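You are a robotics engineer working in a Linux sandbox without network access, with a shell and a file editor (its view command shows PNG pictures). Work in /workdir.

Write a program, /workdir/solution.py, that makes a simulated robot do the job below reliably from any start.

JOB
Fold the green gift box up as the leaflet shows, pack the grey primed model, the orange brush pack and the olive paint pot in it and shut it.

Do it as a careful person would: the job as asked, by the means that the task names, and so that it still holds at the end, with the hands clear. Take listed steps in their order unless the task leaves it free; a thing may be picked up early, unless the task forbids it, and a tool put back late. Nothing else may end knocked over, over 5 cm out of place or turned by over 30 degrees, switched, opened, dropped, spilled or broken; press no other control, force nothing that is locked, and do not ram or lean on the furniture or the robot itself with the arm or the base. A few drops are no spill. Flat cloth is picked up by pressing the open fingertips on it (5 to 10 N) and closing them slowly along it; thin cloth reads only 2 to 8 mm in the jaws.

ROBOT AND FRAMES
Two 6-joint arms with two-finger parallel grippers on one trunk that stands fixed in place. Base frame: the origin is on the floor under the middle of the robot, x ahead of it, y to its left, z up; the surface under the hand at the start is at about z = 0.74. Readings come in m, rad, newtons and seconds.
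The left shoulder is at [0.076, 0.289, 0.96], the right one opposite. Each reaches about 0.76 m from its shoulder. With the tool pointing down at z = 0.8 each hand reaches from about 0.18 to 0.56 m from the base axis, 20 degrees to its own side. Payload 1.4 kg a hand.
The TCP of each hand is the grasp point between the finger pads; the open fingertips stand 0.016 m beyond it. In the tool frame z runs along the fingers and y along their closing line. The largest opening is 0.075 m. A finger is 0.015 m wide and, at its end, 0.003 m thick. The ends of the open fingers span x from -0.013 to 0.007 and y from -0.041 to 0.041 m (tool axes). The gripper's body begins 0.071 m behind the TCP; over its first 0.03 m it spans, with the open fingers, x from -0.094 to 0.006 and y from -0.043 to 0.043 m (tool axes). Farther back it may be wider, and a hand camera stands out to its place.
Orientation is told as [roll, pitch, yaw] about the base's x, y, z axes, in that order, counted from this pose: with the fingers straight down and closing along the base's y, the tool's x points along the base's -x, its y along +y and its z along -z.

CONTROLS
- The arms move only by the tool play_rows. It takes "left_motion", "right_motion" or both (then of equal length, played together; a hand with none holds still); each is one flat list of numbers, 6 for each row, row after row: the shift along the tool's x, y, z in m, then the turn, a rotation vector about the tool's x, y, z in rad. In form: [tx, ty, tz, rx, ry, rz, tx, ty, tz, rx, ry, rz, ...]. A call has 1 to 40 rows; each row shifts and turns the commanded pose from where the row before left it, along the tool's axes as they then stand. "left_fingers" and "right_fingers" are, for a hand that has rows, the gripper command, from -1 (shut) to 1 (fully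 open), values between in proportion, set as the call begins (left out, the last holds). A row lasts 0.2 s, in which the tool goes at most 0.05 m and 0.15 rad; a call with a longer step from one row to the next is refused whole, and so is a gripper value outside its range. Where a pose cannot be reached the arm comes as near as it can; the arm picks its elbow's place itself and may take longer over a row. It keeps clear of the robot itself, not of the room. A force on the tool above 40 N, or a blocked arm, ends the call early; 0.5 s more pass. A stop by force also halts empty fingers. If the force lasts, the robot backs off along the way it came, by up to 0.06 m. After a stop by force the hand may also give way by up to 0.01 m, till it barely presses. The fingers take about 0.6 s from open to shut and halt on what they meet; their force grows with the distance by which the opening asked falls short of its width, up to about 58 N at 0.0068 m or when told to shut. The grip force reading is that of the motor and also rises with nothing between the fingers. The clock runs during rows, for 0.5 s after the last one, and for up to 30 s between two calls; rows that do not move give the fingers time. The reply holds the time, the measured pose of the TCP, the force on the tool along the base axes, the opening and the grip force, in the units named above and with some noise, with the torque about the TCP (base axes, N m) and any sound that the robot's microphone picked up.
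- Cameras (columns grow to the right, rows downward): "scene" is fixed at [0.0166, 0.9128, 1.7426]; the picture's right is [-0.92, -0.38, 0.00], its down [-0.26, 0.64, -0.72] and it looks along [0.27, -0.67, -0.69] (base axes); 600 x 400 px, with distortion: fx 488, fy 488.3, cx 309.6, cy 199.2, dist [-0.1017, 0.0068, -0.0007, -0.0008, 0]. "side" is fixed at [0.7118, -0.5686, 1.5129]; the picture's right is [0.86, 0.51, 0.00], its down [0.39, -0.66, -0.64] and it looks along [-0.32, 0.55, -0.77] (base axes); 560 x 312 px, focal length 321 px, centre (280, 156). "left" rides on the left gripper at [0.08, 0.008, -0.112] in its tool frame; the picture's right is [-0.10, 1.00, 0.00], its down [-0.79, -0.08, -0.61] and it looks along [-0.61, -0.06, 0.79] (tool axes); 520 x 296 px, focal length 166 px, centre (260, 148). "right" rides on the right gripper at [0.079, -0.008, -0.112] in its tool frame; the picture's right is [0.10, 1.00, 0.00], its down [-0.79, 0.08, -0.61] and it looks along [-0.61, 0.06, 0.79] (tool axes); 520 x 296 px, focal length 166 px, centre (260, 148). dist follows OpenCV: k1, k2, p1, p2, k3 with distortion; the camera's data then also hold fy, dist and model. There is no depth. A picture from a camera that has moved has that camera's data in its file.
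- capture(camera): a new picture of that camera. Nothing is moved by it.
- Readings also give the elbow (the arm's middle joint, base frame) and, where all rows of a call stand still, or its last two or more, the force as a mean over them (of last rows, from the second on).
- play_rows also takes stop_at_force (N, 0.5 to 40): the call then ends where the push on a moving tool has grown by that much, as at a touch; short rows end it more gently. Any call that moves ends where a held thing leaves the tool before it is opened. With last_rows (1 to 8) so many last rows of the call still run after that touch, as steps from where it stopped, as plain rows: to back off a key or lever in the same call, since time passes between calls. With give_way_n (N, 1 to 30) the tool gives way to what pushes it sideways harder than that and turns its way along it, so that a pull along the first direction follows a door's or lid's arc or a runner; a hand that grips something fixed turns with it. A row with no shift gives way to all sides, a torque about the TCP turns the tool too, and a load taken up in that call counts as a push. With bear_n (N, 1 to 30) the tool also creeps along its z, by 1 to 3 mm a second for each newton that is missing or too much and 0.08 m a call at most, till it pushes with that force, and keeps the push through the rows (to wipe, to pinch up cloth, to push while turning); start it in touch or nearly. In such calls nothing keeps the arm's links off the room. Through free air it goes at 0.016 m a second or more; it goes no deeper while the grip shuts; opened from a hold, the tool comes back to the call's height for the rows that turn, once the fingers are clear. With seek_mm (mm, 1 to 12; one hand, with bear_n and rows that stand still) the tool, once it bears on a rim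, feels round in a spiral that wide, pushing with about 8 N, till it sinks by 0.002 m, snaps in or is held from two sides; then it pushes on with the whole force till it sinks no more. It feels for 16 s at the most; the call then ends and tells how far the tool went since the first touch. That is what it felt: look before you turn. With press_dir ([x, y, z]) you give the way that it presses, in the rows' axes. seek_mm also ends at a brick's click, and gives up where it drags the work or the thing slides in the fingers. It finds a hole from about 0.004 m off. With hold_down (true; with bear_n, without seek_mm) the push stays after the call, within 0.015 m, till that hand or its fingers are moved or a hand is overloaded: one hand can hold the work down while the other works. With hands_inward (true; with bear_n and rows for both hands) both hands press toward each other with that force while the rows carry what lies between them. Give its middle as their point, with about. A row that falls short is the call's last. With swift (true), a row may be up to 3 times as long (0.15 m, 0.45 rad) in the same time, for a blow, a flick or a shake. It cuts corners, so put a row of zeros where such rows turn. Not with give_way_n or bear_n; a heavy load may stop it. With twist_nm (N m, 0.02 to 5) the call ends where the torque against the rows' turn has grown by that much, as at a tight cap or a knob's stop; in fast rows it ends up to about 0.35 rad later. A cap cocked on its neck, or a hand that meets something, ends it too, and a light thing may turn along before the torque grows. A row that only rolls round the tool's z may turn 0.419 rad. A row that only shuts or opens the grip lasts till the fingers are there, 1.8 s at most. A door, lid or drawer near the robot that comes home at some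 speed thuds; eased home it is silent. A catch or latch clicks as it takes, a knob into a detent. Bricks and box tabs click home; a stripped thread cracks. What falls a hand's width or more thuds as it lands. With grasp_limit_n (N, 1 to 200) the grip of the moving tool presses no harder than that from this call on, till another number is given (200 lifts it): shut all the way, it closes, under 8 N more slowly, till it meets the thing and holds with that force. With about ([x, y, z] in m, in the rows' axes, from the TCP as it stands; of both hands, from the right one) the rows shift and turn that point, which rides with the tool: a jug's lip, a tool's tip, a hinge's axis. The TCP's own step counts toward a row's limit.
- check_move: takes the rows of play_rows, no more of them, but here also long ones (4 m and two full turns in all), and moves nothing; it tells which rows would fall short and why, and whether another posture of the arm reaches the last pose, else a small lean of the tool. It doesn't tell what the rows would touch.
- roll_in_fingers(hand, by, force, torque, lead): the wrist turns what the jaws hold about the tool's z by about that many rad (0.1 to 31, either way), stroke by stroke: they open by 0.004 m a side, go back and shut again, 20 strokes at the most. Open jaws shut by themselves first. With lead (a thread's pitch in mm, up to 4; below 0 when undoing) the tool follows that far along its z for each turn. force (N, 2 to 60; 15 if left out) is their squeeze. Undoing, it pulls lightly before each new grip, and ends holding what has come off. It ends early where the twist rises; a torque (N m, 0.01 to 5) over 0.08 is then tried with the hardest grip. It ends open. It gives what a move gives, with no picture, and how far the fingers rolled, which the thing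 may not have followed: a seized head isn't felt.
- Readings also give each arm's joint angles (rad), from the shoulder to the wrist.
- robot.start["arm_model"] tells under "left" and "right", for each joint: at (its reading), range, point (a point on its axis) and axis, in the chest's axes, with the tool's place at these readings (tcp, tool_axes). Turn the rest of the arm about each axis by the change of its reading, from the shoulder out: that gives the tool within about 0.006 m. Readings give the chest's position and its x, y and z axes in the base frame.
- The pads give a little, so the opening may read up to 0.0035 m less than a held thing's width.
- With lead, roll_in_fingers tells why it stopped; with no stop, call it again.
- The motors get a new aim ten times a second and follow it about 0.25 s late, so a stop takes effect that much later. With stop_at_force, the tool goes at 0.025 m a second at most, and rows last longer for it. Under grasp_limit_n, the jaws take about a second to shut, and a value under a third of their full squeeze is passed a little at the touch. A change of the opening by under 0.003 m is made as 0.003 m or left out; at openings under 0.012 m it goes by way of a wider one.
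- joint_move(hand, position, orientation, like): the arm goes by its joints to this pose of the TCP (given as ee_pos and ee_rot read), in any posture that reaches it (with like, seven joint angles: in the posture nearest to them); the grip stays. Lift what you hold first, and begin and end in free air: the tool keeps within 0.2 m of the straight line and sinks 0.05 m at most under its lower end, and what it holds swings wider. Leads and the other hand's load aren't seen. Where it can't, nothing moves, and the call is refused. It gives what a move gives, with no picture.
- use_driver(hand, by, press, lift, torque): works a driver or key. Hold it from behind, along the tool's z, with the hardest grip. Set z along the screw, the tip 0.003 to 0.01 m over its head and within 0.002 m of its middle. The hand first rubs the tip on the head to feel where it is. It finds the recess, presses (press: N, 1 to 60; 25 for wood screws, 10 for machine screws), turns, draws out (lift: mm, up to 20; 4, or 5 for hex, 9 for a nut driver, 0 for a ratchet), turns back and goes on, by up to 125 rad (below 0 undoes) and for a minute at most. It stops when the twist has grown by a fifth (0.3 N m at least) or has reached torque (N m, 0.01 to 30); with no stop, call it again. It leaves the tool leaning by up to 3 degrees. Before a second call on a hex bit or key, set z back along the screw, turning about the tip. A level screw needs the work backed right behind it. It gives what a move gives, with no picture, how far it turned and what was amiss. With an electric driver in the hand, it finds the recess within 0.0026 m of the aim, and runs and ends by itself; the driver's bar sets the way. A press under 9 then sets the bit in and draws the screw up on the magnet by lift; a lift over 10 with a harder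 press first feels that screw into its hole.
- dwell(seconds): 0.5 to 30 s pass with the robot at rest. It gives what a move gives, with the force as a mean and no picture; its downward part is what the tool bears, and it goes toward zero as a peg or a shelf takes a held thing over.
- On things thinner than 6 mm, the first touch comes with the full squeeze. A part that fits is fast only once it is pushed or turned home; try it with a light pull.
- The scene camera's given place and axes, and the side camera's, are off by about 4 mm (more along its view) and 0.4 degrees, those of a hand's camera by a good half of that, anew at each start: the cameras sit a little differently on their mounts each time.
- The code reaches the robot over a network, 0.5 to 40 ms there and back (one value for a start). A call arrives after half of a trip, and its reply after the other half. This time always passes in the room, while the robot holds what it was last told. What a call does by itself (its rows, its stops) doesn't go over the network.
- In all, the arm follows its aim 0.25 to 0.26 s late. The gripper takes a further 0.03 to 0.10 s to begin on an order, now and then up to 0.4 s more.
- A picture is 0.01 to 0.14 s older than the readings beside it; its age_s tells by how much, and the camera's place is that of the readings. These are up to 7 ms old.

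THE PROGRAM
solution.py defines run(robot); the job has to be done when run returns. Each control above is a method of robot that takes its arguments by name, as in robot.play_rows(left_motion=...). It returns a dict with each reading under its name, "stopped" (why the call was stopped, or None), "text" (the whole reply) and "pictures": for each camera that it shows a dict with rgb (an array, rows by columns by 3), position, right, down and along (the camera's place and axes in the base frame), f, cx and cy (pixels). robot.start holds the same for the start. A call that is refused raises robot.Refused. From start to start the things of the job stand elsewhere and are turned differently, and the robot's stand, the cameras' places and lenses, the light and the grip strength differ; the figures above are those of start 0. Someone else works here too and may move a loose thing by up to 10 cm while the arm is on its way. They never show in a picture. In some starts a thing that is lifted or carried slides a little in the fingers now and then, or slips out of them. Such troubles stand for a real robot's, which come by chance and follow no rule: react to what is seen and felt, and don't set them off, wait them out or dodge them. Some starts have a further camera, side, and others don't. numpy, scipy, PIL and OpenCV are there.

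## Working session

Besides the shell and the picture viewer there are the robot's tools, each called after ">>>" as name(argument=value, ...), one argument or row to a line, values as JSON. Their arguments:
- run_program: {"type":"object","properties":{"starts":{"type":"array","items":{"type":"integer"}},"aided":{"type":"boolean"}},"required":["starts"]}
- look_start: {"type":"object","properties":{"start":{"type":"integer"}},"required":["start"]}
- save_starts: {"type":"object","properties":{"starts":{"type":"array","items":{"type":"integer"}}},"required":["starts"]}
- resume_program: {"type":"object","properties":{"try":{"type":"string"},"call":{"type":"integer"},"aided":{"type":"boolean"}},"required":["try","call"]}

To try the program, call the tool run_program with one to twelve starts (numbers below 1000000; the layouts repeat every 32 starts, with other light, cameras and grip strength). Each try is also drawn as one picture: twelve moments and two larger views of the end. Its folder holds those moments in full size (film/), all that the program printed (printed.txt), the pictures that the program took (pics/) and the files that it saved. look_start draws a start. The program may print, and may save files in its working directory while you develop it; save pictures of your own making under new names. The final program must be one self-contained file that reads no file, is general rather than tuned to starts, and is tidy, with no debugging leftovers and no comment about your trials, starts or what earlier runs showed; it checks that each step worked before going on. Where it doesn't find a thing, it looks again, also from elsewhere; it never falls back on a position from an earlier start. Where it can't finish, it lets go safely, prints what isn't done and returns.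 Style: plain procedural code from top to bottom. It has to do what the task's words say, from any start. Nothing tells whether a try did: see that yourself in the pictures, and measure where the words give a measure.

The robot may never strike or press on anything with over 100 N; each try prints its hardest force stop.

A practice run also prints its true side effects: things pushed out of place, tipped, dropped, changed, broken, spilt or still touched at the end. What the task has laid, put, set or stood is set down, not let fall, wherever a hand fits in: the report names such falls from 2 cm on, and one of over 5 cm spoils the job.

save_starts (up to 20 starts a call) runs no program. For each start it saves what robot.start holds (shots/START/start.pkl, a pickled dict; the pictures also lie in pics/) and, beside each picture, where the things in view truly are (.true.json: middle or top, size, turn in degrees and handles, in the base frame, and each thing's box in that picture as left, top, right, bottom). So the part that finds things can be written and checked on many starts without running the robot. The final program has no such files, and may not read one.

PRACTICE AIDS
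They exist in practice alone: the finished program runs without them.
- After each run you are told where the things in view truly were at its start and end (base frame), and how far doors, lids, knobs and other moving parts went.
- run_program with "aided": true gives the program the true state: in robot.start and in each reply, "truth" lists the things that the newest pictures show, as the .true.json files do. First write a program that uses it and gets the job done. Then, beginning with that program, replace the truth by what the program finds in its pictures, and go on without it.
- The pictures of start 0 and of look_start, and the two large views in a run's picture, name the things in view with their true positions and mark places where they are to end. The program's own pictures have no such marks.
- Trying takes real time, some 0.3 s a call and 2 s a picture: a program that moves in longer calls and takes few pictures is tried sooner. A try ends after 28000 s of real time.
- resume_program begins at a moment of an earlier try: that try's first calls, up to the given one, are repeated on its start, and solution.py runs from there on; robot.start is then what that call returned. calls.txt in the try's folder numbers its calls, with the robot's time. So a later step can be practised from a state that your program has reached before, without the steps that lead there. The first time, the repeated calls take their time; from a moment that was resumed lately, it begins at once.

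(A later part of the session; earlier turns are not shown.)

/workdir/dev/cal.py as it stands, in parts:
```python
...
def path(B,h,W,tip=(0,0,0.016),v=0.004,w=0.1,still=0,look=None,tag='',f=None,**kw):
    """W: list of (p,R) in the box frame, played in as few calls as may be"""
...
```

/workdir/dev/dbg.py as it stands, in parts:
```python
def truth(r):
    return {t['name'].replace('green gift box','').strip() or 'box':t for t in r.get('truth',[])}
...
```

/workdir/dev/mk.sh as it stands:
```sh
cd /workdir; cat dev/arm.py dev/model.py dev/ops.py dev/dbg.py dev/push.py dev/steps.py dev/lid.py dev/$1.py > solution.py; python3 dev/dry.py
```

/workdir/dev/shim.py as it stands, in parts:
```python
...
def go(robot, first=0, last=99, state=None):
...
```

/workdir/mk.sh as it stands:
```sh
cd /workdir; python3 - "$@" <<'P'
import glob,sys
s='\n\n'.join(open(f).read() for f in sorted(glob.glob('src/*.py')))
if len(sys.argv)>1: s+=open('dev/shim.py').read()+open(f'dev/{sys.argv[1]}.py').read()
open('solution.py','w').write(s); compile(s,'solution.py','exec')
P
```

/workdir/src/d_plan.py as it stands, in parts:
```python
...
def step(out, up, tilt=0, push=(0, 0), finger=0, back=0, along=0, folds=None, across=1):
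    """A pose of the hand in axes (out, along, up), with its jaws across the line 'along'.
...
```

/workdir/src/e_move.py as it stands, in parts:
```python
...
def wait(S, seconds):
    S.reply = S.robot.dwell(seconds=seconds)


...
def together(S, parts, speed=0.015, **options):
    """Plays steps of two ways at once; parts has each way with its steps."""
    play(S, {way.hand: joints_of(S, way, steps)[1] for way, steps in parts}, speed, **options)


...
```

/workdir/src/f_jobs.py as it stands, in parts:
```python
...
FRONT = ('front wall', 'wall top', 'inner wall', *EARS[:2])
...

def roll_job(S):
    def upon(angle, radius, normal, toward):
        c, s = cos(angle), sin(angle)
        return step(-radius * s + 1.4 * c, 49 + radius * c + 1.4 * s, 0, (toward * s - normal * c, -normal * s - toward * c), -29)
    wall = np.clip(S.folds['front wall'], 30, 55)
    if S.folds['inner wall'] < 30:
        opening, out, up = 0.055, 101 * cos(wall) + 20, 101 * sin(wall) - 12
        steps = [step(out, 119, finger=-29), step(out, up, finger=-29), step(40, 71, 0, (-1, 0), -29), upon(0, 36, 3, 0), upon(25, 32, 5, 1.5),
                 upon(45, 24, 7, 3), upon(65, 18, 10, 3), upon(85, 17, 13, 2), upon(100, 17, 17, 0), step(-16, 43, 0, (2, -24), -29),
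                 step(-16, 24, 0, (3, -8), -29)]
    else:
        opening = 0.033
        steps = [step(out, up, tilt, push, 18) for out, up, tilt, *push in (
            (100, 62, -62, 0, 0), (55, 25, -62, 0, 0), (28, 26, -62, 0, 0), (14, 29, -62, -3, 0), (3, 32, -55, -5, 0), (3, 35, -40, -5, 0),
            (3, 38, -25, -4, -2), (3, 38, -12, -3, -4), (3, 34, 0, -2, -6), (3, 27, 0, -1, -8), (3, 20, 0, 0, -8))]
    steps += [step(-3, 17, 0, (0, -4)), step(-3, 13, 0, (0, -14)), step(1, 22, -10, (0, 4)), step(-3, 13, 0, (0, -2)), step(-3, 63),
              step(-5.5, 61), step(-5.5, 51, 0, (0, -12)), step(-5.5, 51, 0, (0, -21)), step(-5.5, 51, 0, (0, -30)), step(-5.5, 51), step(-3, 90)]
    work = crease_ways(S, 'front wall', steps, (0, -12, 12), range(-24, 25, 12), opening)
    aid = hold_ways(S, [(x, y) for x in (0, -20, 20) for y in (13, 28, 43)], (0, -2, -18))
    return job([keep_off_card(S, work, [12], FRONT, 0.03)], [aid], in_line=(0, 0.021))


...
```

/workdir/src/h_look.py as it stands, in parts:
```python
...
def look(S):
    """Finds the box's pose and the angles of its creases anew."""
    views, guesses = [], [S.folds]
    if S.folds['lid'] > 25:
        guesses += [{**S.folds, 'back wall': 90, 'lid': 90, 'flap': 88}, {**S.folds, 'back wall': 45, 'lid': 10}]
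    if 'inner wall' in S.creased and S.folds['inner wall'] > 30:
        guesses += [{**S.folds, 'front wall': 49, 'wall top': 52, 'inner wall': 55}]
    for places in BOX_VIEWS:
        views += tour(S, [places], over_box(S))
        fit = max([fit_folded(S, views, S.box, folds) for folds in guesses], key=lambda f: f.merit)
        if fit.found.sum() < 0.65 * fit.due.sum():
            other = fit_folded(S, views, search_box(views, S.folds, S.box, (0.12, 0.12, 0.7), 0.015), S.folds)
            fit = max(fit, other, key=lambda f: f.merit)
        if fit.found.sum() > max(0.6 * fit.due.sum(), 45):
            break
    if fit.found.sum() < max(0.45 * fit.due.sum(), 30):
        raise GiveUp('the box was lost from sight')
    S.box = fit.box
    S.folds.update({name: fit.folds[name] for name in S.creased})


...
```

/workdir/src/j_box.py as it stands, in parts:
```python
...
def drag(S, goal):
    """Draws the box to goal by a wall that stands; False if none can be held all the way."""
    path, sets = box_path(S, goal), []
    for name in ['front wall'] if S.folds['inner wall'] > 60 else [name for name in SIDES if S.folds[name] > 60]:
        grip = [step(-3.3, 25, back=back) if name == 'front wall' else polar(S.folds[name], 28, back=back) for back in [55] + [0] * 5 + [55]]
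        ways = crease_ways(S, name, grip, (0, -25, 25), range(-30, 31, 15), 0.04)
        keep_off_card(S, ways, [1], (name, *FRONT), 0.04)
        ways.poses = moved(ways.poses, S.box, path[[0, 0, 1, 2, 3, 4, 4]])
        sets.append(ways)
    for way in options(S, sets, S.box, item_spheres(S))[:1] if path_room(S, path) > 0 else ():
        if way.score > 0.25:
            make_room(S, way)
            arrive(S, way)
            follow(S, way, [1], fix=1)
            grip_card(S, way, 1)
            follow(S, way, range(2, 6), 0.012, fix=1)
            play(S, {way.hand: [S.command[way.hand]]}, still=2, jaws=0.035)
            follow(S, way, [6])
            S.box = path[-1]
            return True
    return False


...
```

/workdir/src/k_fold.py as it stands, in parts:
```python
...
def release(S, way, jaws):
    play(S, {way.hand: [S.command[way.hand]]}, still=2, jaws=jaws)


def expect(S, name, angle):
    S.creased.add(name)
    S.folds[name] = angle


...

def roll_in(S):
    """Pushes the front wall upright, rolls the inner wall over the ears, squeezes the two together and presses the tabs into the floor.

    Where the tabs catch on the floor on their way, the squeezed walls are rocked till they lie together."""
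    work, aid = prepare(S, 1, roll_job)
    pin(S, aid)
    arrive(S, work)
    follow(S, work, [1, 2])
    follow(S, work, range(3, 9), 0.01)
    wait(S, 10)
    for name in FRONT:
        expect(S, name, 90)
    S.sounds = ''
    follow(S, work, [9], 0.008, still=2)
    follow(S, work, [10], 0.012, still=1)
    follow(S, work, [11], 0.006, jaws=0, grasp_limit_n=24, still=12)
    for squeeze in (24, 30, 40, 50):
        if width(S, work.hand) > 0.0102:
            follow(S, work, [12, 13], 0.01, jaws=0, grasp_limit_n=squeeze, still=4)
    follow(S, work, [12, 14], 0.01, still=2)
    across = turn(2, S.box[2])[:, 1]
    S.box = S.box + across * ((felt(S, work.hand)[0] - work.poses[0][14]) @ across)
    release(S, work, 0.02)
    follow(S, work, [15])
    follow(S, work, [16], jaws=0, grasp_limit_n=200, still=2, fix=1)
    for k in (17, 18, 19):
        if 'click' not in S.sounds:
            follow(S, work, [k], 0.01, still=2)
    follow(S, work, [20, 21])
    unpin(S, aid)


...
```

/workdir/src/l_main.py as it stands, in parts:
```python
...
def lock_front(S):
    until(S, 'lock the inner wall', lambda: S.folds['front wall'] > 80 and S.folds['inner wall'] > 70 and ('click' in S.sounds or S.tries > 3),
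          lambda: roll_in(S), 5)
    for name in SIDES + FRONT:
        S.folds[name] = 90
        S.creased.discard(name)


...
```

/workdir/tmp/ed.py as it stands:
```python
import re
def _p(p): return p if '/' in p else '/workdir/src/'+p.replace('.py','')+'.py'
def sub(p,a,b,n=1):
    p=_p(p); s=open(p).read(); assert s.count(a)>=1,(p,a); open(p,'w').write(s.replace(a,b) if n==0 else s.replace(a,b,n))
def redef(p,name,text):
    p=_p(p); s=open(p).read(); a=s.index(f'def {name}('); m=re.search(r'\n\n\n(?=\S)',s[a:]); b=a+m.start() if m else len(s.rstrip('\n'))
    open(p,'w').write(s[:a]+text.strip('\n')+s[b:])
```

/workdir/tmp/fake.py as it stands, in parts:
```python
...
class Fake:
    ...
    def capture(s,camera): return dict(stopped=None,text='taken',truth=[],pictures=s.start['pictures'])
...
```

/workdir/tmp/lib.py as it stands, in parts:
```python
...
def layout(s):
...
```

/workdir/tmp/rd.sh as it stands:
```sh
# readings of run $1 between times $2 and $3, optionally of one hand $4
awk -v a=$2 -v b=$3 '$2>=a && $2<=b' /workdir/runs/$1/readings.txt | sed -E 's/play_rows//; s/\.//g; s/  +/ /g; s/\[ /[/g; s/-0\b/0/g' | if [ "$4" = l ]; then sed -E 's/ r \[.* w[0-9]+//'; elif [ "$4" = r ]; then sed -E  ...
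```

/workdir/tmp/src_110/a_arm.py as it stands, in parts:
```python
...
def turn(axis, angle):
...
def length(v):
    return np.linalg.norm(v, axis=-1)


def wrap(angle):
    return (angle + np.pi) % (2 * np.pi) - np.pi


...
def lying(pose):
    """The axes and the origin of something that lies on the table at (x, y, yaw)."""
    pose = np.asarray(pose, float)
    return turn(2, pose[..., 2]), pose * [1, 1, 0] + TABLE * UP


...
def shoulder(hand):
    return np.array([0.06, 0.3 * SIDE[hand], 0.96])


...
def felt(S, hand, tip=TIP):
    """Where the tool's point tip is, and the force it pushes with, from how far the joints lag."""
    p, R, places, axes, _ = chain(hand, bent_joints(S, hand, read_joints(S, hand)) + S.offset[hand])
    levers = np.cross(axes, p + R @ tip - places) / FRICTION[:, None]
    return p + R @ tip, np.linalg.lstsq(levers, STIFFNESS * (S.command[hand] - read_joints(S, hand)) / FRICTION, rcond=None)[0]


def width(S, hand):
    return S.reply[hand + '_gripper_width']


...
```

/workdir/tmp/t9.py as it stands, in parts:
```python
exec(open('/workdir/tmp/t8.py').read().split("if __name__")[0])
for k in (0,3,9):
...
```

```bash
cd /workdir && python3 - <<'EOF'
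import sys; sys.path.insert(0,'/workdir/tmp')
from ed import *
sub('f_jobs',"""step(1, 22, -10, (0, 4)), step(-3, 13, 0, (0, -2)), step(-3, 63),
              step(-5.5, 61), step(-5.5, 51, 0, (0, -12)), step(-5.5, 51, 0, (0, -21)), step(-5.5, 51, 0, (0, -30)), step(-5.5, 51), step(-3, 90)]""",
"""step(1, 22, -10, (0, 4)), step(-3, 32, 0, (0, 3)), step(-3, 13, 0, (0, -25)),
              step(-3, 13), step(-3, 63), step(-5.5, 61), *[step(-5.5, 51, 0, (0, -force)) for force in (12, 21, 30, 0)], step(-3, 90)]""")
sub('f_jobs',"    if S.folds['inner wall'] < 30:","    if rolled(S) < 60:")
sub('f_jobs',"def roll_job(S):",'''def rolled(S):
    """The angle between the front wall and the inner wall; it is seen far better than either of their two creases."""
    return S.folds['wall top'] + S.folds['inner wall']


def front_stands(S):
    return S.folds['front wall'] > 80 and rolled(S) > 155


def roll_job(S):''')
sub('k_fold',"""    follow(S, work, [12, 14], 0.01, still=2)
    across = turn(2, S.box[2])[:, 1]
    S.box = S.box + across * ((felt(S, work.hand)[0] - work.poses[0][14]) @ across)
    release(S, work, 0.02)
    follow(S, work, [15])
    follow(S, work, [16], jaws=0, grasp_limit_n=200, still=2, fix=1)
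    for k in (17, 18, 19):
        if 'click' not in S.sounds:
            follow(S, work, [k], 0.01, still=2)
    follow(S, work, [20, 21])""","""    follow(S, work, [11], still=3, jaws=0.013)
    follow(S, work, [14], 0.008, still=1)
    follow(S, work, [14], still=7, jaws=0, grasp_limit_n=13)
    follow(S, work, [15, 15, 16], 0.008, still=2)
    across = turn(2, S.box[2])[:, 1]
    S.box = S.box + across * ((felt(S, work.hand)[0] - work.poses[0][16]) @ across)
    release(S, work, 0.02)
    follow(S, work, [17])
    follow(S, work, [18], jaws=0, grasp_limit_n=200, still=2, fix=1)
    for k in (19, 20, 21):
        if 'click' not in S.sounds:
            follow(S, work, [k], 0.01, still=2)
    follow(S, work, [22, 23])""")
sub('k_fold',"""    Where the tabs catch on the floor on their way, the squeezed walls are rocked till they lie together.\"\"\"""",
"""    Where the tabs catch on the floor on their way, the squeezed walls are rocked till they lie together. Before the walls are
    let go, the pads slide down them under a light squeeze, which sets the tabs into the mouths of their slots.\"\"\"""")
sub('k_fold',"    follow(S, work, [15, 15, 16], 0.008, still=2)\n","    follow(S, work, [15], 0.008, still=2)\n    follow(S, work, [16], 0.015, still=2)\n")
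sub('l_main',"""lambda: S.folds['front wall'] > 80 and S.folds['inner wall'] > 70 and ('click' in S.sounds or S.tries > 3),
          lambda: roll_in(S), 5)""","""lambda: front_stands(S) and ('click' in S.sounds or S.tries > 3), lambda: roll_in(S), 5)""")
sub('h_look',"if 'inner wall' in S.creased and S.folds['inner wall'] > 30:","if 'inner wall' in S.creased and rolled(S) > 60:")
sub('j_box',"['front wall'] if S.folds['inner wall'] > 60 else","['front wall'] if front_stands(S) else")
EOF
grep -n "inner wall'\]" src/*.py
cat > dev/r4.py <<'EOF'
_follow = follow
def follow(S, way, steps, *a, **k):
    _follow(S, way, steps, *a, **k)
    if len(way.poses[0]) == 24 and list(steps)[-1] >= 11:
        p, f = felt(S, way.hand); M = turn(2, S.box[2])
        for c in ('scene', way.hand): S.robot.capture(camera=c)
        print(list(steps), ((p - lying(S.box)[1]) @ M * 1e3).round(1), (f @ M).round(0), f'w{width(S, way.hand) * 1e3:.1f}', [S.robot.truth[n]['now'] for n in ('front wall', 'wall top', 'inner wall')], S.sounds)
def run(robot): go(robot, 6, 6)
EOF
./mk.sh r4
```

```text
src/f_jobs.py:84:    return S.folds['wall top'] + S.folds['inner wall']
```

>>> resume_program(
  try="111_start16",
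  call=449,
  aided=true,
)

```text
start 16: the program ran to its end; ended at 1392 s after 245 calls; force stops 0; side effects: none; picture: runs/117_start16/film.png
truly, at the start (base frame, m): green gift box middle [0.415, 0.201, 0.741], turned 1.0 degrees; grey primed model middle [0.441, -0.044, 0.757], turned 165.0 degrees; green gift box inside top [0.415, 0.202, 0.743], turned 1.0 degrees; orange brush pack middle [0.454, -0.16, 0.75], turned -162.0 degrees; olive paint pot middle [0.298, -0.052, 0.756], turned 106.0 degrees; blue box lid middle [0.386, -0.495, 0.757], turned -90.0 degrees; green gift box left front ear middle [0.301, 0.096, 0.741], turned to -0.0 degrees (shut 90.0, open 0.0); green gift box left side middle [0.299, 0.198, 0.741], turned to 0.0 degrees (shut 90.0, open 0.0); green gift box front wall middle [0.417, 0.099, 0.741], turned to -0.0 degrees (shut 90.0, open 0.0); green gift box wall top middle [0.417, 0.072, 0.741], turned to -0.0 degrees (shut 90.0, open 0.0); green gift box inner wall middle [0.418, 0.044, 0.741], turned to -0.0 degrees (shut 90.0, open 0.0); green gift box left back ear middle [0.297, 0.299, 0.741], turned to 0.0 degrees (shut 90.0, open 0.0); green gift box back wall middle [0.413, 0.302, 0.741], turned to -0.0 degrees (shut 90.0, open 0.0); green gift box right front ear middle [0.533, 0.101, 0.741], turned to -0.0 degrees (shut 90.0, open 0.0); green gift box left lid wing middle [0.305, 0.399, 0.741], turned to 0.0 degrees (shut 90.0, open 0.0); green gift box right side middle [0.531, 0.203, 0.741], turned to 0.0 degrees (shut 90.0, open 0.0)
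truly, at the end (base frame, m): green gift box middle [0.415, 0.045, 0.742], turned 2.0 degrees; grey primed model middle [0.441, -0.278, 0.757], turned 150.0 degrees; green gift box inside top [0.415, 0.047, 0.743], turned 2.0 degrees; orange brush pack middle [0.335, -0.252, 0.75], turned -149.0 degrees; olive paint pot middle [0.258, -0.331, 0.756], turned 105.0 degrees; blue box lid middle [0.386, -0.495, 0.757], turned -90.0 degrees; green gift box lid flap middle [0.403, 0.334, 0.742], turned to 0.1 degrees (shut 90.0, open 0.0); green gift box left lid wing middle [0.302, 0.241, 0.748], turned to 19.3 degrees (shut 90.0, open 0.0); green gift box lid middle [0.407, 0.242, 0.742], turned to -0.1 degrees (shut 90.0, open 0.0); green gift box right lid wing middle [0.512, 0.25, 0.742], turned to 0.1 degrees (shut 90.0, open 0.0); green gift box left back ear middle [0.348, 0.116, 0.765], turned to 89.2 degrees (shut 90.0, open 0.0); green gift box back wall middle [0.411, 0.146, 0.742], turned to 0.0 degrees (shut 90.0, open 0.0); green gift box right back ear middle [0.476, 0.122, 0.766], turned to 87.9 degrees (shut 90.0, open 0.0)
truly, parts that move: green gift box left front ear turns from 90 (shut) to 0 (open) degrees: -0 at the start, -0 to 89.8 on the way, 89.6 at the end; green gift box left side turns from 90 (shut) to 0 (open) degrees: 0 at the start, 0 to 91.3 on the way, 91.3 at the end; green gift box front wall turns from 90 (shut) to 0 (open) degrees: -0 at the start, -0 to 90.5 on the way, 89.4 at the end; green gift box wall top turns from 90 (shut) to 0 (open) degrees: -0 at the start, -0 to 93.5 on the way, 92.2 at the end; green gift box inner wall turns from 90 (shut) to 0 (open) degrees: -0 at the start, -0 to 111.3 on the way, 87 at the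 end; green gift box left back ear turns from 90 (shut) to 0 (open) degrees: 0 at the start, 0 to 89.3 on the way, 89.2 at the end; green gift box back wall turns from 90 (shut) to 0 (open) degrees: -0 at the start, -0.3 to 0.1 on the way, 0 at the end; green gift box right front ear turns from 90 (shut) to 0 (open) degrees: -0 at the start, -0 to 90 on the way, 89.6 at the end
[ 11.2 -75.1  88.1] [ 0. -0.  1.] w0.0 [89.5, 81.9, 97.2] click, click
[11] [  5.9 -76.5   3.2] [ 0. -0.  1.] w8.8 [90.3, 81.6, 98.9] 
[11] [  7.1 -75.9   5.3] [ 0. -0.  0.] w12.9 [89.5, 80.6, 98.4] 
[14] [  2.9 -74.6  41. ] [0. 0. 1.] w12.9 [89.5, 80.6, 98.4] 
[14] [  2.6 -76.   40.9] [0. 0. 1.] w8.8 [89.6, 80.2, 100.0] 
[15] [  0.4 -77.2  39.8] [ -2.   1. -32.] w8.8 [89.7, 80.2, 100.2] 
[16] [  2.8 -74.8  40.8] [-1.  1. -7.] w8.8 [89.6, 80.2, 100.2] 
[17] [  2.7 -75.4  61.6] [ 0. -1.  2.] w19.7 [89.5, 79.4, 99.6] 
[18] [  5.3 -71.8  64.5] [-1. -0. -1.] w0.0 [89.5, 79.4, 99.6] 
[19] [  8.8 -73.   51.3] [ -1.   0. -11.] w0.0 [89.5, 79.4, 99.6] 
[20] [  8.5 -73.1  51. ] [ -1.   0. -20.] w0.0 [89.6, 85.7, 93.4] 
[21] [  7.  -73.3  49.6] [ -1.   0. -29.] w0.0 [90.5, 91.2, 88.0] 
[22, 23] [  4.5 -74.1  89.8] [-0. -0.  1.] w0.0 [89.4, 91.2, 88.0] 
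[11] [ -7.8 -74.8  15. ] [-2.  1. -2.] w8.8 [90.0, 89.8, 90.8] 
[11] [ -8.4 -74.7  15.6] [-2.  1. -3.] w12.9 [89.4, 88.3, 90.8] 
[14] [-22.9 -75.7  42.1] [0. 0. 1.] w12.9 [89.4, 88.3, 90.8] 
[14] [-22.6 -75.   42.8] [0. 0. 1.] w9.5 [89.4, 88.3, 90.8] 
[15] [-18.2 -76.2  22. ] [ -1.   1. -26.] w9.5 [89.6, 89.8, 90.7] 
[16] [-16.7 -76.   21.1] [-1.  1. -1.] w9.5 [89.5, 89.8, 90.7] 
[17] [-17.4 -76.2  65.5] [-0.  1.  0.] w20.4 [89.4, 88.6, 90.5] 
[18] [-18.2 -71.6  66.4] [-0.  1. -1.] w0.0 [89.4, 88.6, 90.5] 
[19] [-10.9 -70.   51.9] [ -1.   0. -11.] w0.0 [89.4, 88.7, 90.5] 
[20] [-11.9 -70.2  52.5] [ -1.   0. -20.] w0.0 [89.5, 88.8, 90.4] 
[21] [-12.6 -69.6  52.4] [ -1.   0. -29.] w0.0 [90.5, 93.3, 85.8] 
[22, 23] [-19.2 -73.9  91.8] [ 0. -0.  1.] w0.0 [89.4, 93.5, 85.7] 
[11] [-18.5 -75.9   4. ] [ 0. -0.  1.] w8.8 [90.1, 93.0, 87.7] 
[11] [-17.2 -76.3   5.6] [-0. -0.  0.] w12.9 [89.4, 91.4, 87.7] 
[14] [-22.1 -74.6  42.2] [-0.  0.  1.] w12.9 [89.4, 91.4, 87.8] 
[14] [-22.2 -75.2  42.1] [-0.  0.  1.] w9.5 [90.1, 91.4, 87.8] 
[15] [-16.4 -76.2   1.2] [ -1.  -0. -21.] w9.2 [90.0, 92.8, 87.7] 
[16] [-17.6 -75.2   1.4] [-0. -1.  5.] w9.2 [89.5, 92.8, 87.7] 
[17] [-20.3 -76.7  61.5] [0. 0. 1.] w20.1 [89.4, 91.4, 87.8] 
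[18] [-18.9 -72.2  64. ] [-1.  0. -0.] w0.0 [89.4, 91.4, 87.8] 
[19] [-15.3 -72.9  49.7] [ -1.   0. -11.] w0.0 [89.4, 91.4, 87.7] 
[20] [-15.9 -73.1  50.3] [ -1.   0. -20.] w0.0 [89.5, 91.4, 87.7] 
[21] [-16.4 -73.1  50.5] [ -1.   0. -29.] w0.0 [90.1, 92.2, 87.0] 
[22, 23] [-18.7 -73.9  91.4] [-0.  0.  1.] w0.0 [89.4, 92.2, 87.0] 
done lock_front 245 box 0.416 0.038 1 off [ 1.2 -6.8 -0.6] NB=89 FB=88 NW=0(19)
```

```bash
cd /workdir && head -30 runs/117_start16/printed.txt | cut -c1-100; grep -E "look|roll_in|!!" runs/117_start16/log.txt | cut -c1-150
```

```text
[11] [ 12.6 -78.    9.5] [ 0.  0. -1.] w8.5 [90.1, 69.9, 110.3] 
[11] [ 13.2 -77.9   9.9] [ 0.  0. -2.] w12.6 [89.8, 69.6, 108.6] 
[14] [ 11.9 -76.3  36.1] [0. 0. 2.] w12.6 [89.8, 69.6, 108.6] 
[14] [ 11.8 -77.6  36.5] [0. 1. 2.] w8.5 [90.1, 68.7, 111.3] 
[15] [  9.5 -79.5  31.5] [ -0.   1. -31.] w8.8 [90.2, 76.8, 103.6] 
[16] [ 11.6 -77.2  35.2] [ 0.  2. -7.] w8.8 [90.2, 76.9, 103.4] 
[17] [ 10.3 -75.2  61.1] [-0. -0.  1.] w19.7 [89.6, 76.2, 102.7] 
[18] [ 13.9 -70.   65.4] [-0.  0. -1.] w0.0 [89.6, 76.2, 102.7] 
[19] [ 12.7 -73.4  50.8] [ -0.   0. -12.] w0.0 [89.5, 81.9, 97.2] click, click
[22, 23] [ 11.2 -75.1  88.1] [ 0. -0.  1.] w0.0 [89.5, 81.9, 97.2] click, click
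[11] [  5.9 -76.5   3.2] [ 0. -0.  1.] w8.8 [90.3, 81.6, 98.9] 
[11] [  7.1 -75.9   5.3] [ 0. -0.  0.] w12.9 [89.5, 80.6, 98.4] 
[14] [  2.9 -74.6  41. ] [0. 0. 1.] w12.9 [89.5, 80.6, 98.4] 
[14] [  2.6 -76.   40.9] [0. 0. 1.] w8.8 [89.6, 80.2, 100.0] 
[15] [  0.4 -77.2  39.8] [ -2.   1. -32.] w8.8 [89.7, 80.2, 100.2] 
[16] [  2.8 -74.8  40.8] [-1.  1. -7.] w8.8 [89.6, 80.2, 100.2] 
[17] [  2.7 -75.4  61.6] [ 0. -1.  2.] w19.7 [89.5, 79.4, 99.6] 
[18] [  5.3 -71.8  64.5] [-1. -0. -1.] w0.0 [89.5, 79.4, 99.6] 
[19] [  8.8 -73.   51.3] [ -1.   0. -11.] w0.0 [89.5, 79.4, 99.6] 
[20] [  8.5 -73.1  51. ] [ -1.   0. -20.] w0.0 [89.6, 85.7, 93.4] 
[21] [  7.  -73.3  49.6] [ -1.   0. -29.] w0.0 [90.5, 91.2, 88.0] 
[22, 23] [  4.5 -74.1  89.8] [-0. -0.  1.] w0.0 [89.4, 91.2, 88.0] 
[11] [ -7.8 -74.8  15. ] [-2.  1. -2.] w8.8 [90.0, 89.8, 90.8] 
[11] [ -8.4 -74.7  15.6] [-2.  1. -3.] w12.9 [89.4, 88.3, 90.8] 
[14] [-22.9 -75.7  42.1] [0. 0. 1.] w12.9 [89.4, 88.3, 90.8] 
[14] [-22.6 -75.   42.8] [0. 0. 1.] w9.5 [89.4, 88.3, 90.8] 
[15] [-18.2 -76.2  22. ] [ -1.   1. -26.] w9.5 [89.6, 89.8, 90.7] 
[16] [-16.7 -76.   21.1] [-1.  1. -1.] w9.5 [89.5, 89.8, 90.7] 
[17] [-17.4 -76.2  65.5] [-0.  1.  0.] w20.4 [89.4, 88.6, 90.5] 
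[18] [-18.2 -71.6  66.4] [-0.  1. -1.] w0.0 [89.4, 88.6, 90.5] 
980s roll_in
1043s   look box 0.394 0.036 -6 off [ 1.4 -7.1 -0.9] NS=92 FS=90 NF=87(90) FF=90 NB=89 FB=88 FW=92(90) WT=49(82) IW=49(97) NW=0(19)
1043s roll_in
1129s   look box 0.395 0.036 -6 off [ 1.1 -6.3 -0.9] NS=92 FS=89 NF=90 FF=90 NB=88 FB=87 FW=90 WT=89 IW=90 NW=0(19)
1129s roll_in
1168s   look box 0.372 0.023 -11 off [ 2.2 -6.6 -0.5] NS=92 FS=90 NF=90 FF=90 NB=88 FB=88 FW=90 WT=55(90) IW=56(89) NW=0(19)
1256s   look box 0.372 0.023 -11 off [ 2.3 -6.8 -1.1] NS=91 FS=90 NF=90 FF=90 NB=88 FB=88 FW=90 WT=56(94) IW=56(86) NW=0(19)
1256s roll_in
1295s   look box 0.416 0.038 2 off [ 2.1 -7.7 -1.4] NS=92 FS=90 NF=90 FF=90 NB=89 FB=88 FW=91 WT=55(94) IW=54(86) NW=0(19)
1382s   look box 0.416 0.038 1 off [ 1.2 -6.8 -0.6] NS=92 FS=89 NF=90 FF=90 NB=89 FB=88 FW=90 WT=89(92) IW=90(87) NW=0(19)
```

```bash
cd /workdir && python3 - <<'EOF'
import sys; sys.path.insert(0,'/workdir/tmp')
from ed import *
sub('f_jobs','''def front_stands(S):
    return S.folds['front wall'] > 80 and rolled(S) > 155


''','')
sub('j_box',"['front wall'] if front_stands(S) else","['front wall'] if S.folds['front wall'] > 80 else")
sub('l_main',"lambda: front_stands(S) and ('click' in S.sounds or S.tries > 3)","lambda: S.folds['front wall'] > 80 and (clicked(S) or S.tries > 2)")
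sub('k_fold',"if 'click' not in S.sounds:","if not clicked(S):")
sub('k_fold',"""    wait(S, 10)
    for name in FRONT:
        expect(S, name, 90)
    S.sounds = ''
""","""    wait(S, 10)
    if S.folds['front wall'] < 80:
        S.sounds = ''
    for name in FRONT:
        expect(S, name, 90)
""")
sub('k_fold',"def roll_in(S):","""def clicked(S):
    return S.sounds.count('click') > 1


def roll_in(S):""")
EOF
cat tmp/t8.py; for s in 15 20 18; do echo == $s; grep -v "stops so" runs/111_start$s/log.txt | cut -c1-220 | tail -12; done
```

```text
exec(open('/workdir/tmp/lib.py').read())
def st(n,name):
    S=state(n,name); S.tries=0; S.tried=[]; return S
def show(S,label,task,stage):
    t=time.time(); sc,w=choose(S,task,S.box,item_spheres(S)); s=f"{label} {sc:.2f} "+' '.join(f'{x.hand[0]}{x.index}' for x in w)
    if sc<0.45: b,g=best_place(S,[task],usual_place(S,stage)); s+=f" -> {b:.2f} {g}"
    return s+f" t{time.time()-t:.0f}"
if __name__=='__main__':
  for k in (0,3,7,8):
    S=st(f'110_start{k}','stage3'); print(k,S.box,round(S.edge,3),show(S,'sweep',sweep_job(S),0))
    S.folds.update({'far side':68,'near side':10}); print('  ',show(S,'near',near_side_job(S),0))
    S.folds.update({'near side':67}); print('  ',show(S,'pressF',press_job(S,'far side'),0),show(S,'pressN',press_job(S,'near side'),0))
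  for k in (0,3,9):
    S=st(f'110_start{k}','stage5'); print(k,S.box,show(S,'front',front_job(S),1))
  for k in (0,5,6):
    S=st(f'110_start{k}','stage6'); print(k,S.box,show(S,'roll',roll_job(S),1)); S.folds.update({'wall top':52,'inner wall':55}); print('  ',show(S,'rollB',roll_job(S),1))
    S=st(f'110_start{k}','stage7'); print('  ',show(S,'back',back_job(S),1))
  for k in (0,1,6):
    S=st(f'110_start{k}','stage8'); print(k,*[show(S,n,twist_job(S,n,45,105,(0,20,-22)),2) for n in ('far wing','near wing')])
== 15
0s ## 0 get_ready call 0 real 0
38s   take_bearings 10 box 0.477 0.057 -2 off [1.7 7.2 0.9] {'l': [1.0, -1.3, 1.1, -0.4, 0.3, 0.1], 'r': [1.1, -0.5, -0.8, -1.6, -0.7, 0.7]}
38s   survey edge 0.340 {'model': [0.682, -0.136, -1.459], 'brush pack': [0.49, -0.249, 2.507], 'paint pot': [0.445, -0.166, 0.0]}
38s ## 1 clear_table call 26 real 62
38s carry_item paint pot [ 0.4  -0.28  0.  ] False
52s   sight_item 1 [ 0.445 -0.166  0.   ]
54s   sight_item 1 [ 0.445 -0.165  0.   ]
72s   sight_item 3 [ 0.403 -0.281  0.   ]
72s rake model
72s !! GiveUp the model is out of reach ['rake:1403']
== 20
103s   sight_item 55 [ 0.684 -0.132  0.776]
103s carry_item model [ 0.584 -0.3    0.524] False
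105s   sight_item 30 [ 0.707 -0.113  0.776]
105s carry_item model [ 0.584 -0.3    0.524] False
107s   sight_item 4 [ 0.708 -0.109  0.779]
109s   sight_item 2 [ 0.708 -0.111  0.789]
  >> play_rows 115.9 stopped in row 1 (right hand): the held thing left the tool; the commanded pose is now the measured one
116s !! Miss stopped in row 1 (right hand): the held thing left the tool; the commanded pose is now the measured one ['carry_item:1436', 'play:726']
116s let_go
127s seek_item model
142s rake model
142s !! GiveUp the model is out of reach ['rake:1403']
== 18
82s   sight_item 1 [ 0.412 -0.243  1.861]
98s   sight_item 4 [ 0.403 -0.279  1.585]
98s carry_item paint pot [ 0.4 -0.4  0. ] False
102s   sight_item 1 [ 0.491 -0.152  0.   ]
104s   sight_item 1 [ 0.492 -0.152  0.   ]
123s   sight_item 3 [ 0.403 -0.399  0.   ]
123s ## 2 place_blank call 81 real 158
131s   look box 0.542 0.234 44 off [10.  -8.3 -0.6]
131s   best_place 0.53 [0.445 0.125 0.696]
131s move_box [0.445 0.125 0.696]
131s slide [0.445 0.125 0.696]
131s !! GiveUp the blank cannot be slid to where it can be folded ['slide:1568']
```

```bash
cd /workdir && grep -v "stops so" runs/111_start20/log.txt | cut -c1-200 | head -24; sh tmp/rd.sh 111_start20 105 119 r; python3 - <<'EOF'
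exec(open('/workdir/tmp/lib.py').read())
for s in range(32):
    S=layout(s); r=shoulder('right')[:2]; l=shoulder('left')[:2]
    print(s,S.edge,'box',S.box[:2],round(np.degrees(S.box[2])),*[f"{n[0]} {p[:2]} {np.degrees(wrap(p[2])):.0f} d{min(length(p[:2]-r),length(p[:2]-l)):.2f}" for n,p in S.items.items()])
EOF
```

```text
0s ## 0 get_ready call 0 real 0
38s   take_bearings 8 box 0.516 0.237 -23 off [ 9.1 -3.8 -0.5] {'l': [-1.4, -0.5, -0.8, -2.6, 2.4, -0.2], 'r': [-2.0, -0.1, -0.2, -1.0, 1.8, 2.3]}
38s   survey edge 0.344 {'model': [0.723, -0.094, 0.752], 'brush pack': [0.522, -0.093, 0.851], 'paint pot': [0.428, -0.014, 0.0]}
38s ## 1 clear_table call 26 real 80
38s carry_item brush pack [ 0.484 -0.28   1.047] False
54s   sight_item 6 [ 0.521 -0.098  0.84 ]
56s   sight_item 3 [ 0.522 -0.1    0.838]
74s   sight_item 4 [ 0.488 -0.279  1.037]
74s carry_item paint pot [ 0.404 -0.26   0.   ] False
78s   sight_item 1 [ 0.429 -0.015  0.   ]
80s   sight_item 1 [ 0.429 -0.016  0.   ]
99s   sight_item 5 [ 0.408 -0.257  0.   ]
99s carry_item model [ 0.584 -0.3    0.524] False
103s   sight_item 55 [ 0.684 -0.132  0.776]
103s carry_item model [ 0.584 -0.3    0.524] False
105s   sight_item 30 [ 0.707 -0.113  0.776]
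105s carry_item model [ 0.584 -0.3    0.524] False
107s   sight_item 4 [ 0.708 -0.109  0.779]
109s   sight_item 2 [ 0.708 -0.111  0.789]
  >> play_rows 115.9 stopped in row 1 (right hand): the held thing left the tool; the commanded pose is now the measured one
116s !! Miss stopped in row 1 (right hand): the held thing left the tool; the commanded pose is now the measured one ['carry_item:1436', 'play:726']
116s let_go
127s seek_item model
142s rake model
65 1052 [654 -135 819] F[0 0 -1] w722 
67 1074 [673 -112 831] F[-2 0 0] w722 
69 1086 [674 -109 828] F[-9 -3 0] w722 
70 1093 [675 -111 827] F[-8 -3 1] w722 
72 1109 [700 -96 777] F[-2 -1 -1] w722 
73 1117 [700 -96 775] F[-10 -4 2] w722 
74 1159 [704 -93 778] F[4 0 0] w125 
75 1166 joint_move [703 -94 777] F[-1 -1 0] w00 
76 1174 joint_move [703 -94 776] F[7 2 -2] w00 
77 1187 [703 -94 776] F[-1 -1 0] w00 
0 0.285 box [0.437 0.139] -6 m [ 0.36  -0.169] 60 d0.33 b [ 0.527 -0.315] -24 d0.47 p [ 0.549 -0.1  ] -145 d0.53
1 0.285 box [0.515 0.249] 12 m [ 0.431 -0.096] 100 d0.42 b [ 0.648 -0.198] 149 d0.60 p [ 0.51  -0.099] -142 d0.49
2 0.235 box [0.367 0.29 ] 172 m [ 0.515 -0.182] 175 d0.47 b [ 0.339 -0.095] -73 d0.35 p [ 0.54  -0.107] 118 d0.52
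3 0.34 box [0.514 0.041] 18 m [ 0.621 -0.265] 74 d0.56 b [ 0.468 -0.269] -89 d0.41 p [ 0.54  -0.267] -40 d0.48
4 0.285 box [0.422 0.357] 8 m [0.43  0.012] 90 d0.47 b [0.55  0.131] -157 d0.52 p [ 0.358 -0.064] 136 d0.38
5 0.285 box [0.513 0.112] 11 m [ 0.549 -0.197] 59 d0.50 b [ 0.39  -0.261] 174 d0.33 p [ 0.437 -0.161] -77 d0.40
6 0.235 box [0.389 0.116] -35 m [ 0.575 -0.102] -30 d0.55 b [ 0.311 -0.156] -1 d0.29 p [ 0.353 -0.246] -167 d0.30
7 0.235 box [0.38  0.164] 3 m [ 0.395 -0.073] 50 d0.40 b [ 0.253 -0.059] 142 d0.31 p [ 0.504 -0.087] 144 d0.49
8 0.34 box [0.514 0.098] 15 m [ 0.732 -0.212] 155 d0.68 b [ 0.448 -0.133] 1 d0.42 p [ 0.573 -0.126] -100 d0.54
9 0.235 box [0.431 0.228] 12 m [ 0.4   -0.034] 139 d0.43 b [ 0.456 -0.162] 36 d0.42 p [0.283 0.035] 63 d0.35
10 0.285 box [0.477 0.059] 16 m [ 0.548 -0.26 ] 11 d0.49 b [ 0.364 -0.267] 88 d0.31 p [ 0.49  -0.167] -151 d0.45
11 0.2 box [0.366 0.139] 11 m [ 0.569 -0.145] 132 d0.53 b [ 0.289 -0.173] -138 d0.26 p [ 0.384 -0.155] 176 d0.35
12 0.285 box [0.5  0.09] 19 m [ 0.556 -0.269] 53 d0.50 b [ 0.368 -0.233] 79 d0.32 p [ 0.512 -0.144] -30 d0.48
13 0.285 box [0.482 0.045] 13 m [ 0.569 -0.208] -27 d0.52 b [ 0.421 -0.322] -113 d0.36 p [ 0.347 -0.233] 38 d0.29
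14 0.235 box [0.399 0.133] -2 m [ 0.471 -0.159] 7 d0.43 b [ 0.34  -0.144] -150 d0.32 p [ 0.601 -0.147] -45 d0.56
15 0.34 box [0.475 0.05 ] -3 m [ 0.675 -0.145] -85 d0.63 b [ 0.481 -0.255] -38 d0.42 p [ 0.44  -0.171] -47 d0.40
16 0.2 box [0.415 0.201] 1 m [ 0.437 -0.059] 75 d0.45 b [ 0.454 -0.16 ] -162 d0.42 p [ 0.298 -0.052] 106 d0.34
17 0.34 box [0.491 0.089] -24 m [ 0.651 -0.187] -50 d0.60 b [ 0.39  -0.149] -130 d0.36 p [ 0.424 -0.235] 69 d0.37
18 0.34 box [0.532 0.242] 45 m [ 0.385 -0.079] 95 d0.39 b [ 0.406 -0.237] 107 d0.35 p [ 0.489 -0.144] -125 d0.46
19 0.34 box [0.56 0.18] 29 m [ 0.65  -0.073] -80 d0.63 b [ 0.493 -0.15 ] -174 d0.46 p [ 0.44  -0.091] 146 d0.43
20 0.34 box [0.507 0.241] -23 m [ 0.715 -0.085] 45 d0.69 b [ 0.516 -0.089] 49 d0.50 p [ 0.424 -0.01 ] -42 d0.47
21 0.235 box [0.387 0.108] 37 m [ 0.591 -0.233] 1 d0.54 b [ 0.307 -0.242] -102 d0.25 p [ 0.4   -0.198] 37 d0.35
22 0.235 box [0.38  0.076] 2 m [ 0.491 -0.137] -152 d0.46 b [ 0.321 -0.212] 0 d0.28 p [ 0.309 -0.15 ] -64 d0.29
23 0.235 box [0.397 0.153] 14 m [ 0.59  -0.194] -114 d0.54 b [ 0.433 -0.266] 172 d0.37 p [ 0.479 -0.165] -175 d0.44
24 0.235 box [0.394 0.052] 35 m [ 0.646 -0.191] 167 d0.60 b [ 0.397 -0.269] -101 d0.34 p [ 0.587 -0.34 ] 168 d0.53
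25 0.34 box [0.496 0.253] -20 m [ 0.583 -0.038] -74 d0.58 b [ 0.439 -0.076] 25 d0.44 p [ 0.608 -0.164] 99 d0.56
26 0.235 box [0.43  0.246] 150 m [ 0.509 -0.108] -30 d0.49 b [ 0.353 -0.215] -54 d0.31 p [ 0.37  -0.118] 54 d0.36
27 0.285 box [0.485 0.121] -3 m [ 0.597 -0.064] 48 d0.59 b [ 0.447 -0.169] -17 d0.41 p [ 0.492 -0.099] -84 d0.48
28 0.235 box [0.382 0.218] -14 m [ 0.387 -0.059] 129 d0.41 b [ 0.545 -0.17 ] 15 d0.50 p [ 0.336 -0.154] -98 d0.31
29 0.285 box [0.458 0.079] 1 m [ 0.505 -0.274] 169 d0.45 b [ 0.387 -0.167] 24 d0.35 p [ 0.551 -0.167] -37 d0.51
30 0.235 box [0.408 0.066] -12 m [ 0.507 -0.153] -51 d0.47 b [ 0.312 -0.264] -126 d0.25 p [ 0.305 -0.168] 30 d0.28
31 0.235 box [0.43  0.302] -3 m [ 0.599 -0.013] -28 d0.61 b [ 0.427 -0.061] -42 d0.44 p [0.394 0.035] -171 d0.43
```

```bash
cd /workdir && cat src/g_survey.py
```

```text
# ---------------------------------------------------------------- the table and what stands on it

CELL, CORNER = 0.004, np.array([0.1, -0.8])
CELLS = np.stack(np.meshgrid(np.arange(0.1, 0.9, CELL), np.arange(-0.8, 0.8, CELL), TABLE, indexing='ij'), -1)[:, :, 0]
LEANING, LOW_THINGS = 0.3, 0.06


def look_up(chart, points):
    return chart[tuple(np.clip((points[..., k] - CORNER[k]) / CELL + 0.5, 0, chart.shape[k] - 1).astype(int) for k in (0, 1))]


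def wall_gap(S, b):
    """Least distance from spheres to the leaflet's stand, which leans back, and to low things that must stay in their place."""
    height = b[..., 2] - TABLE
    return (np.minimum(look_up(S.tall, b) + LEANING * height, np.maximum(look_up(S.low, b), height - LOW_THINGS)) - b[..., 3]).min(-1)


def distance_to(mask):
    return (ndimage.distance_transform_edt(~mask) - ndimage.distance_transform_edt(mask)) * CELL if mask.any() else np.ones(mask.shape)


def map_table(S, views):
    """Finds the table's near edge and what stands at its back; gives the cells at which something other than bare table or card is seen."""
    bare, seen = np.zeros((2,) + CELLS.shape[:2])
    for view in views:
        uv = pixels(view, CELLS)
        (red, green, blue), clear = np.moveaxis(sample(view.rgb, uv), -1, 0) + 1, sample(view.clear, uv) > 0.9
        white = (green > 125) & (np.abs(red - blue) < 0.045 * green) & (np.abs(2 * green - red - blue) < 0.08 * green)
        plain = ndimage.binary_closing(clear & (white | (sample(view.green, uv) > 0.1) & (green > 70)), iterations=2)
        parts = ndimage.label(ndimage.binary_opening(plain, iterations=2))[0]
        bare += np.isin(parts, parts[(CELLS[..., 0] < 0.52) & (parts > 0)])
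        seen += clear
    near = (np.abs(CELLS[0, :, 1]) < 0.5) & bare.any(0)
    S.edge = np.percentile(CELLS[(bare > 0).argmax(0), 0, 0][near], 50)
    taken = ndimage.binary_opening((bare < 0.3 * seen) | (seen == 0) & (CELLS[..., 0] > 0.55), iterations=2) & (CELLS[..., 0] > S.edge + 0.03)
    parts = ndimage.label(taken)[0]
    tall = taken & np.isin(parts, parts[-1])
    S.tall = distance_to(tall)
    return taken & ~tall


def make_item(size, rims, colour, top, band=None):
    """size: of its body (m); rims: the heights at which its outline shows on the near and on the far side; band: that of a dark line round it.

    colour is higher on the item than beside it; top tells whether a pixel can be of the item's top."""
    half = np.array(size) / 2
    if size[0] == size[1]:
        outward = turn(2, np.arange(20) * np.pi / 10)[..., 0]
        rim = outward * half[0]
    else:
        sides = [(x, s, 0, s) for x in np.linspace(-0.85, 0.85, 8) for s in (1, -1)] + [(s, y, s, 0) for y in (-0.6, -0.2, 0.2, 0.6) for s in (1, -1)]
        rim, outward = np.c_[np.array(sides)[:, :2] * half[:2], np.zeros(24)], np.c_[np.array(sides)[:, 2:], np.zeros(24)]
    return SimpleNamespace(size=size, rim=rim, outward=outward, rims=rims, colour=colour, top=top, band=band)


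ITEMS = {'model': make_item((0.1, 0.05, 0.033), (0.003, 0.019), lambda r, g, b: -np.log(g) - 2 * (np.abs(r - g) + np.abs(g - b)) / g,
                            lambda r, g, b: (np.abs(r - g) + np.abs(g - b) < 0.1 * g + 4) & (g > 55) & (g < 185)),
         'brush pack': make_item((0.1, 0.03, 0.02), (0, 0.02), lambda r, g, b: np.clip(1.5 * (r - g) / r - 0.1, 0, 0.3), lambda r, g, b: r > 1.04 * b),
         'paint pot': make_item((0.032, 0.032, 0.033), (0.033, 0.033),
                                lambda r, g, b: np.log(g) + 2.5 * np.clip((r - b) / g, 0, 0.1) - 2 * np.maximum(np.abs(r - g) / g - 0.05, 0),
                                lambda r, g, b: (np.abs(r - g) < 0.08 * g) & (g > 110) & (g - b < 0.16 * g), 0.0245)}
BARREL = 0.034


def outline_contrast(views, images, item, poses, reach, surplus=0.0):
    """For each pose, how much the item's colour falls off across the outline that the item would have there; surplus weighs what is more than enough."""
    points, outward, total, weight = np.float32(carried(item.rim, poses)), np.float32(item.outward @ inverse(lying(poses)[0])), 0, len(item.rim) / 3
    for view, image in zip(views, images):
        facing = ((view.position - points) * outward).sum(-1) / length(view.position - points)
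        p = points + UP * np.where(facing > 0, *item.rims)[..., None]
        (inner, a), (outer, b) = [np.moveaxis(sample(image, pixels(view, p + d * outward)), -1, 0) for d in (-reach, reach)]
        fall = np.clip(inner - outer, -0.1, 0.2) + surplus * np.clip(inner - outer - 0.2, 0, 1)
        total, weight = total + (fall * (a * b > 0.99)).sum(-1), weight + (a * b > 0.99).sum(-1)
        if item.band and reach < 0.0052:
            (above, a), (line, _), (below, b) = [np.moveaxis(sample(image, pixels(view, points + (item.band + d) * UP)), -1, 0) for d in (0.007, 0, -0.006)]
            shown = 2 * (a * b > 0.99) * (facing > 0.3)
            total, weight = total + (np.clip(np.minimum(above, below) - line, -0.1, 0.2) * shown).sum(-1), weight + shown.sum(-1)
    return total / weight / 0.2


def odd_share(views, item, pose):
    """How much of what is seen of an item's top at this pose has the wrong colour."""
    points = carried(np.r_[0.3 * item.rim, 0.7 * item.rim] + item.rims[1] * UP, pose)
    odd = np.concatenate([~item.top(*sample(view.rgb, uv).T)[sample(view.clear, uv) > 0.99] for view in views for uv in [pixels(view, points)]])
    return odd.sum() / max(len(odd), 1)


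def find_item(S, views, name, middle, spans):
    """The pose within spans (m) of the pose middle at which an item's outline shows best, and how well (0 to 1); the model's barrel points along its x."""
    item, found, pose = ITEMS[name], [], np.array(middle, float)
    images = [np.dstack([item.colour(*cv2.split(view.rgb + 10)), view.clear]) for view in views]
    turning, spacing = item.size[0] > item.size[1], 0.01 if len(views) > 2 else 0.006
    poses = np.stack(grid(*[m + np.arange(-span, span + 1e-6, spacing) for m, span in zip(middle, spans)], np.arange(0, np.pi * turning + 0.01, 27 * spacing)), 1)
    free = gap(spheres(lying(poses)[1] + 0.01 * UP, 0.006)[:, None], np.concatenate([NOTHING, *item_spheres(S, name), *packed_spheres(S)])) > 0
    poses = poses[free & (look_up(S.tall, poses) > 0.01) & (poses[:, 0] > S.edge)]
    if not len(poses):
        return pose, 0
    coarse = outline_contrast(views, images, item, poses, 0.9 * spacing)
    for _ in range(6):
        for size, reach in ((0.003, 0.005), (0.0015, 0.003), (0.0005, 0.0025)):
            steps = size * np.arange(-3, 4)
            near = pose + np.stack(grid(steps, steps, 20 * steps if turning else [0]), 1)
            fine = outline_contrast(views, images, item, near, reach, 0.2)
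            pose = np.average(near[fine > fine.max() - 0.02], 0) if size < 0.001 else near[fine.argmax()]
        found.append((outline_contrast(views, images, item, pose[None], reach)[0] - 0.5 * odd_share(views, item, pose), *pose))
        pose = poses[coarse.argmax()]
        coarse[length(poses[:, :2] - pose[:2]) < 0.02] = -1
    quality, *pose = max(found)
    if name == 'model':
        sign, y, x = np.meshgrid((1, -1), np.arange(-12, 12.1), np.arange(60, 80, 2.0), indexing='ij')
        points = carried(np.stack([sign * x, y, 0 * x + 26], -1).reshape(-1, 3) / 1000, pose)
        colour, clear = np.moveaxis([sample(image, pixels(view, points)).reshape(2, 25, -1, 2) for view, image in zip(views, images)], -1, 0)
        ridge = np.clip(np.minimum(colour[:, :, 4:-4] - colour[:, :, :-8], colour[:, :, 4:-4] - colour[:, :, 8:]), -0.02, 0.1) * (clear[:, :, 4:-4] > 0.99)
        ends = ridge.mean(-1).max(-1).sum(0)
        pose[2] = wrap(pose[2] + np.pi * (ends[1] > ends[0] + 0.03 * np.cos(pose[2] - middle[2]) * (len(views) == 1)))
    return np.array(pose), quality


def shape_of(name, pose):
    long, wide, high = ITEMS[name].size
    if name == 'model':
        hull = [(x, y, 8, 14) for x in (-37, -12, 12, 37) for y in (-12, 12)]
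        body = np.array(hull + [(-10, 0, 21, 13), (50, 0, 26, 5), (66, 0, 26, 5), (81, 0, 26, 5)]) / 1000
    else:
        body = spheres([(x, 0, high - wide / 2) for x in np.linspace(wide - long, long - wide, 5) / 2], 0.56 * wide)
    return np.c_[carried(body[:, :3], pose), body[:, 3]]


def item_spheres(S, without=None):
    return [shape_of(name, pose) for name, pose in S.items.items() if name != without]


def packed_spheres(S):
    return [shape_of(name, from_box(S, local)) for name, local in S.packed.items()]


def from_box(S, local):
    return np.r_[carried([np.r_[local[:2], 0]], S.box)[0, :2], S.box[2] + local[2]]
```

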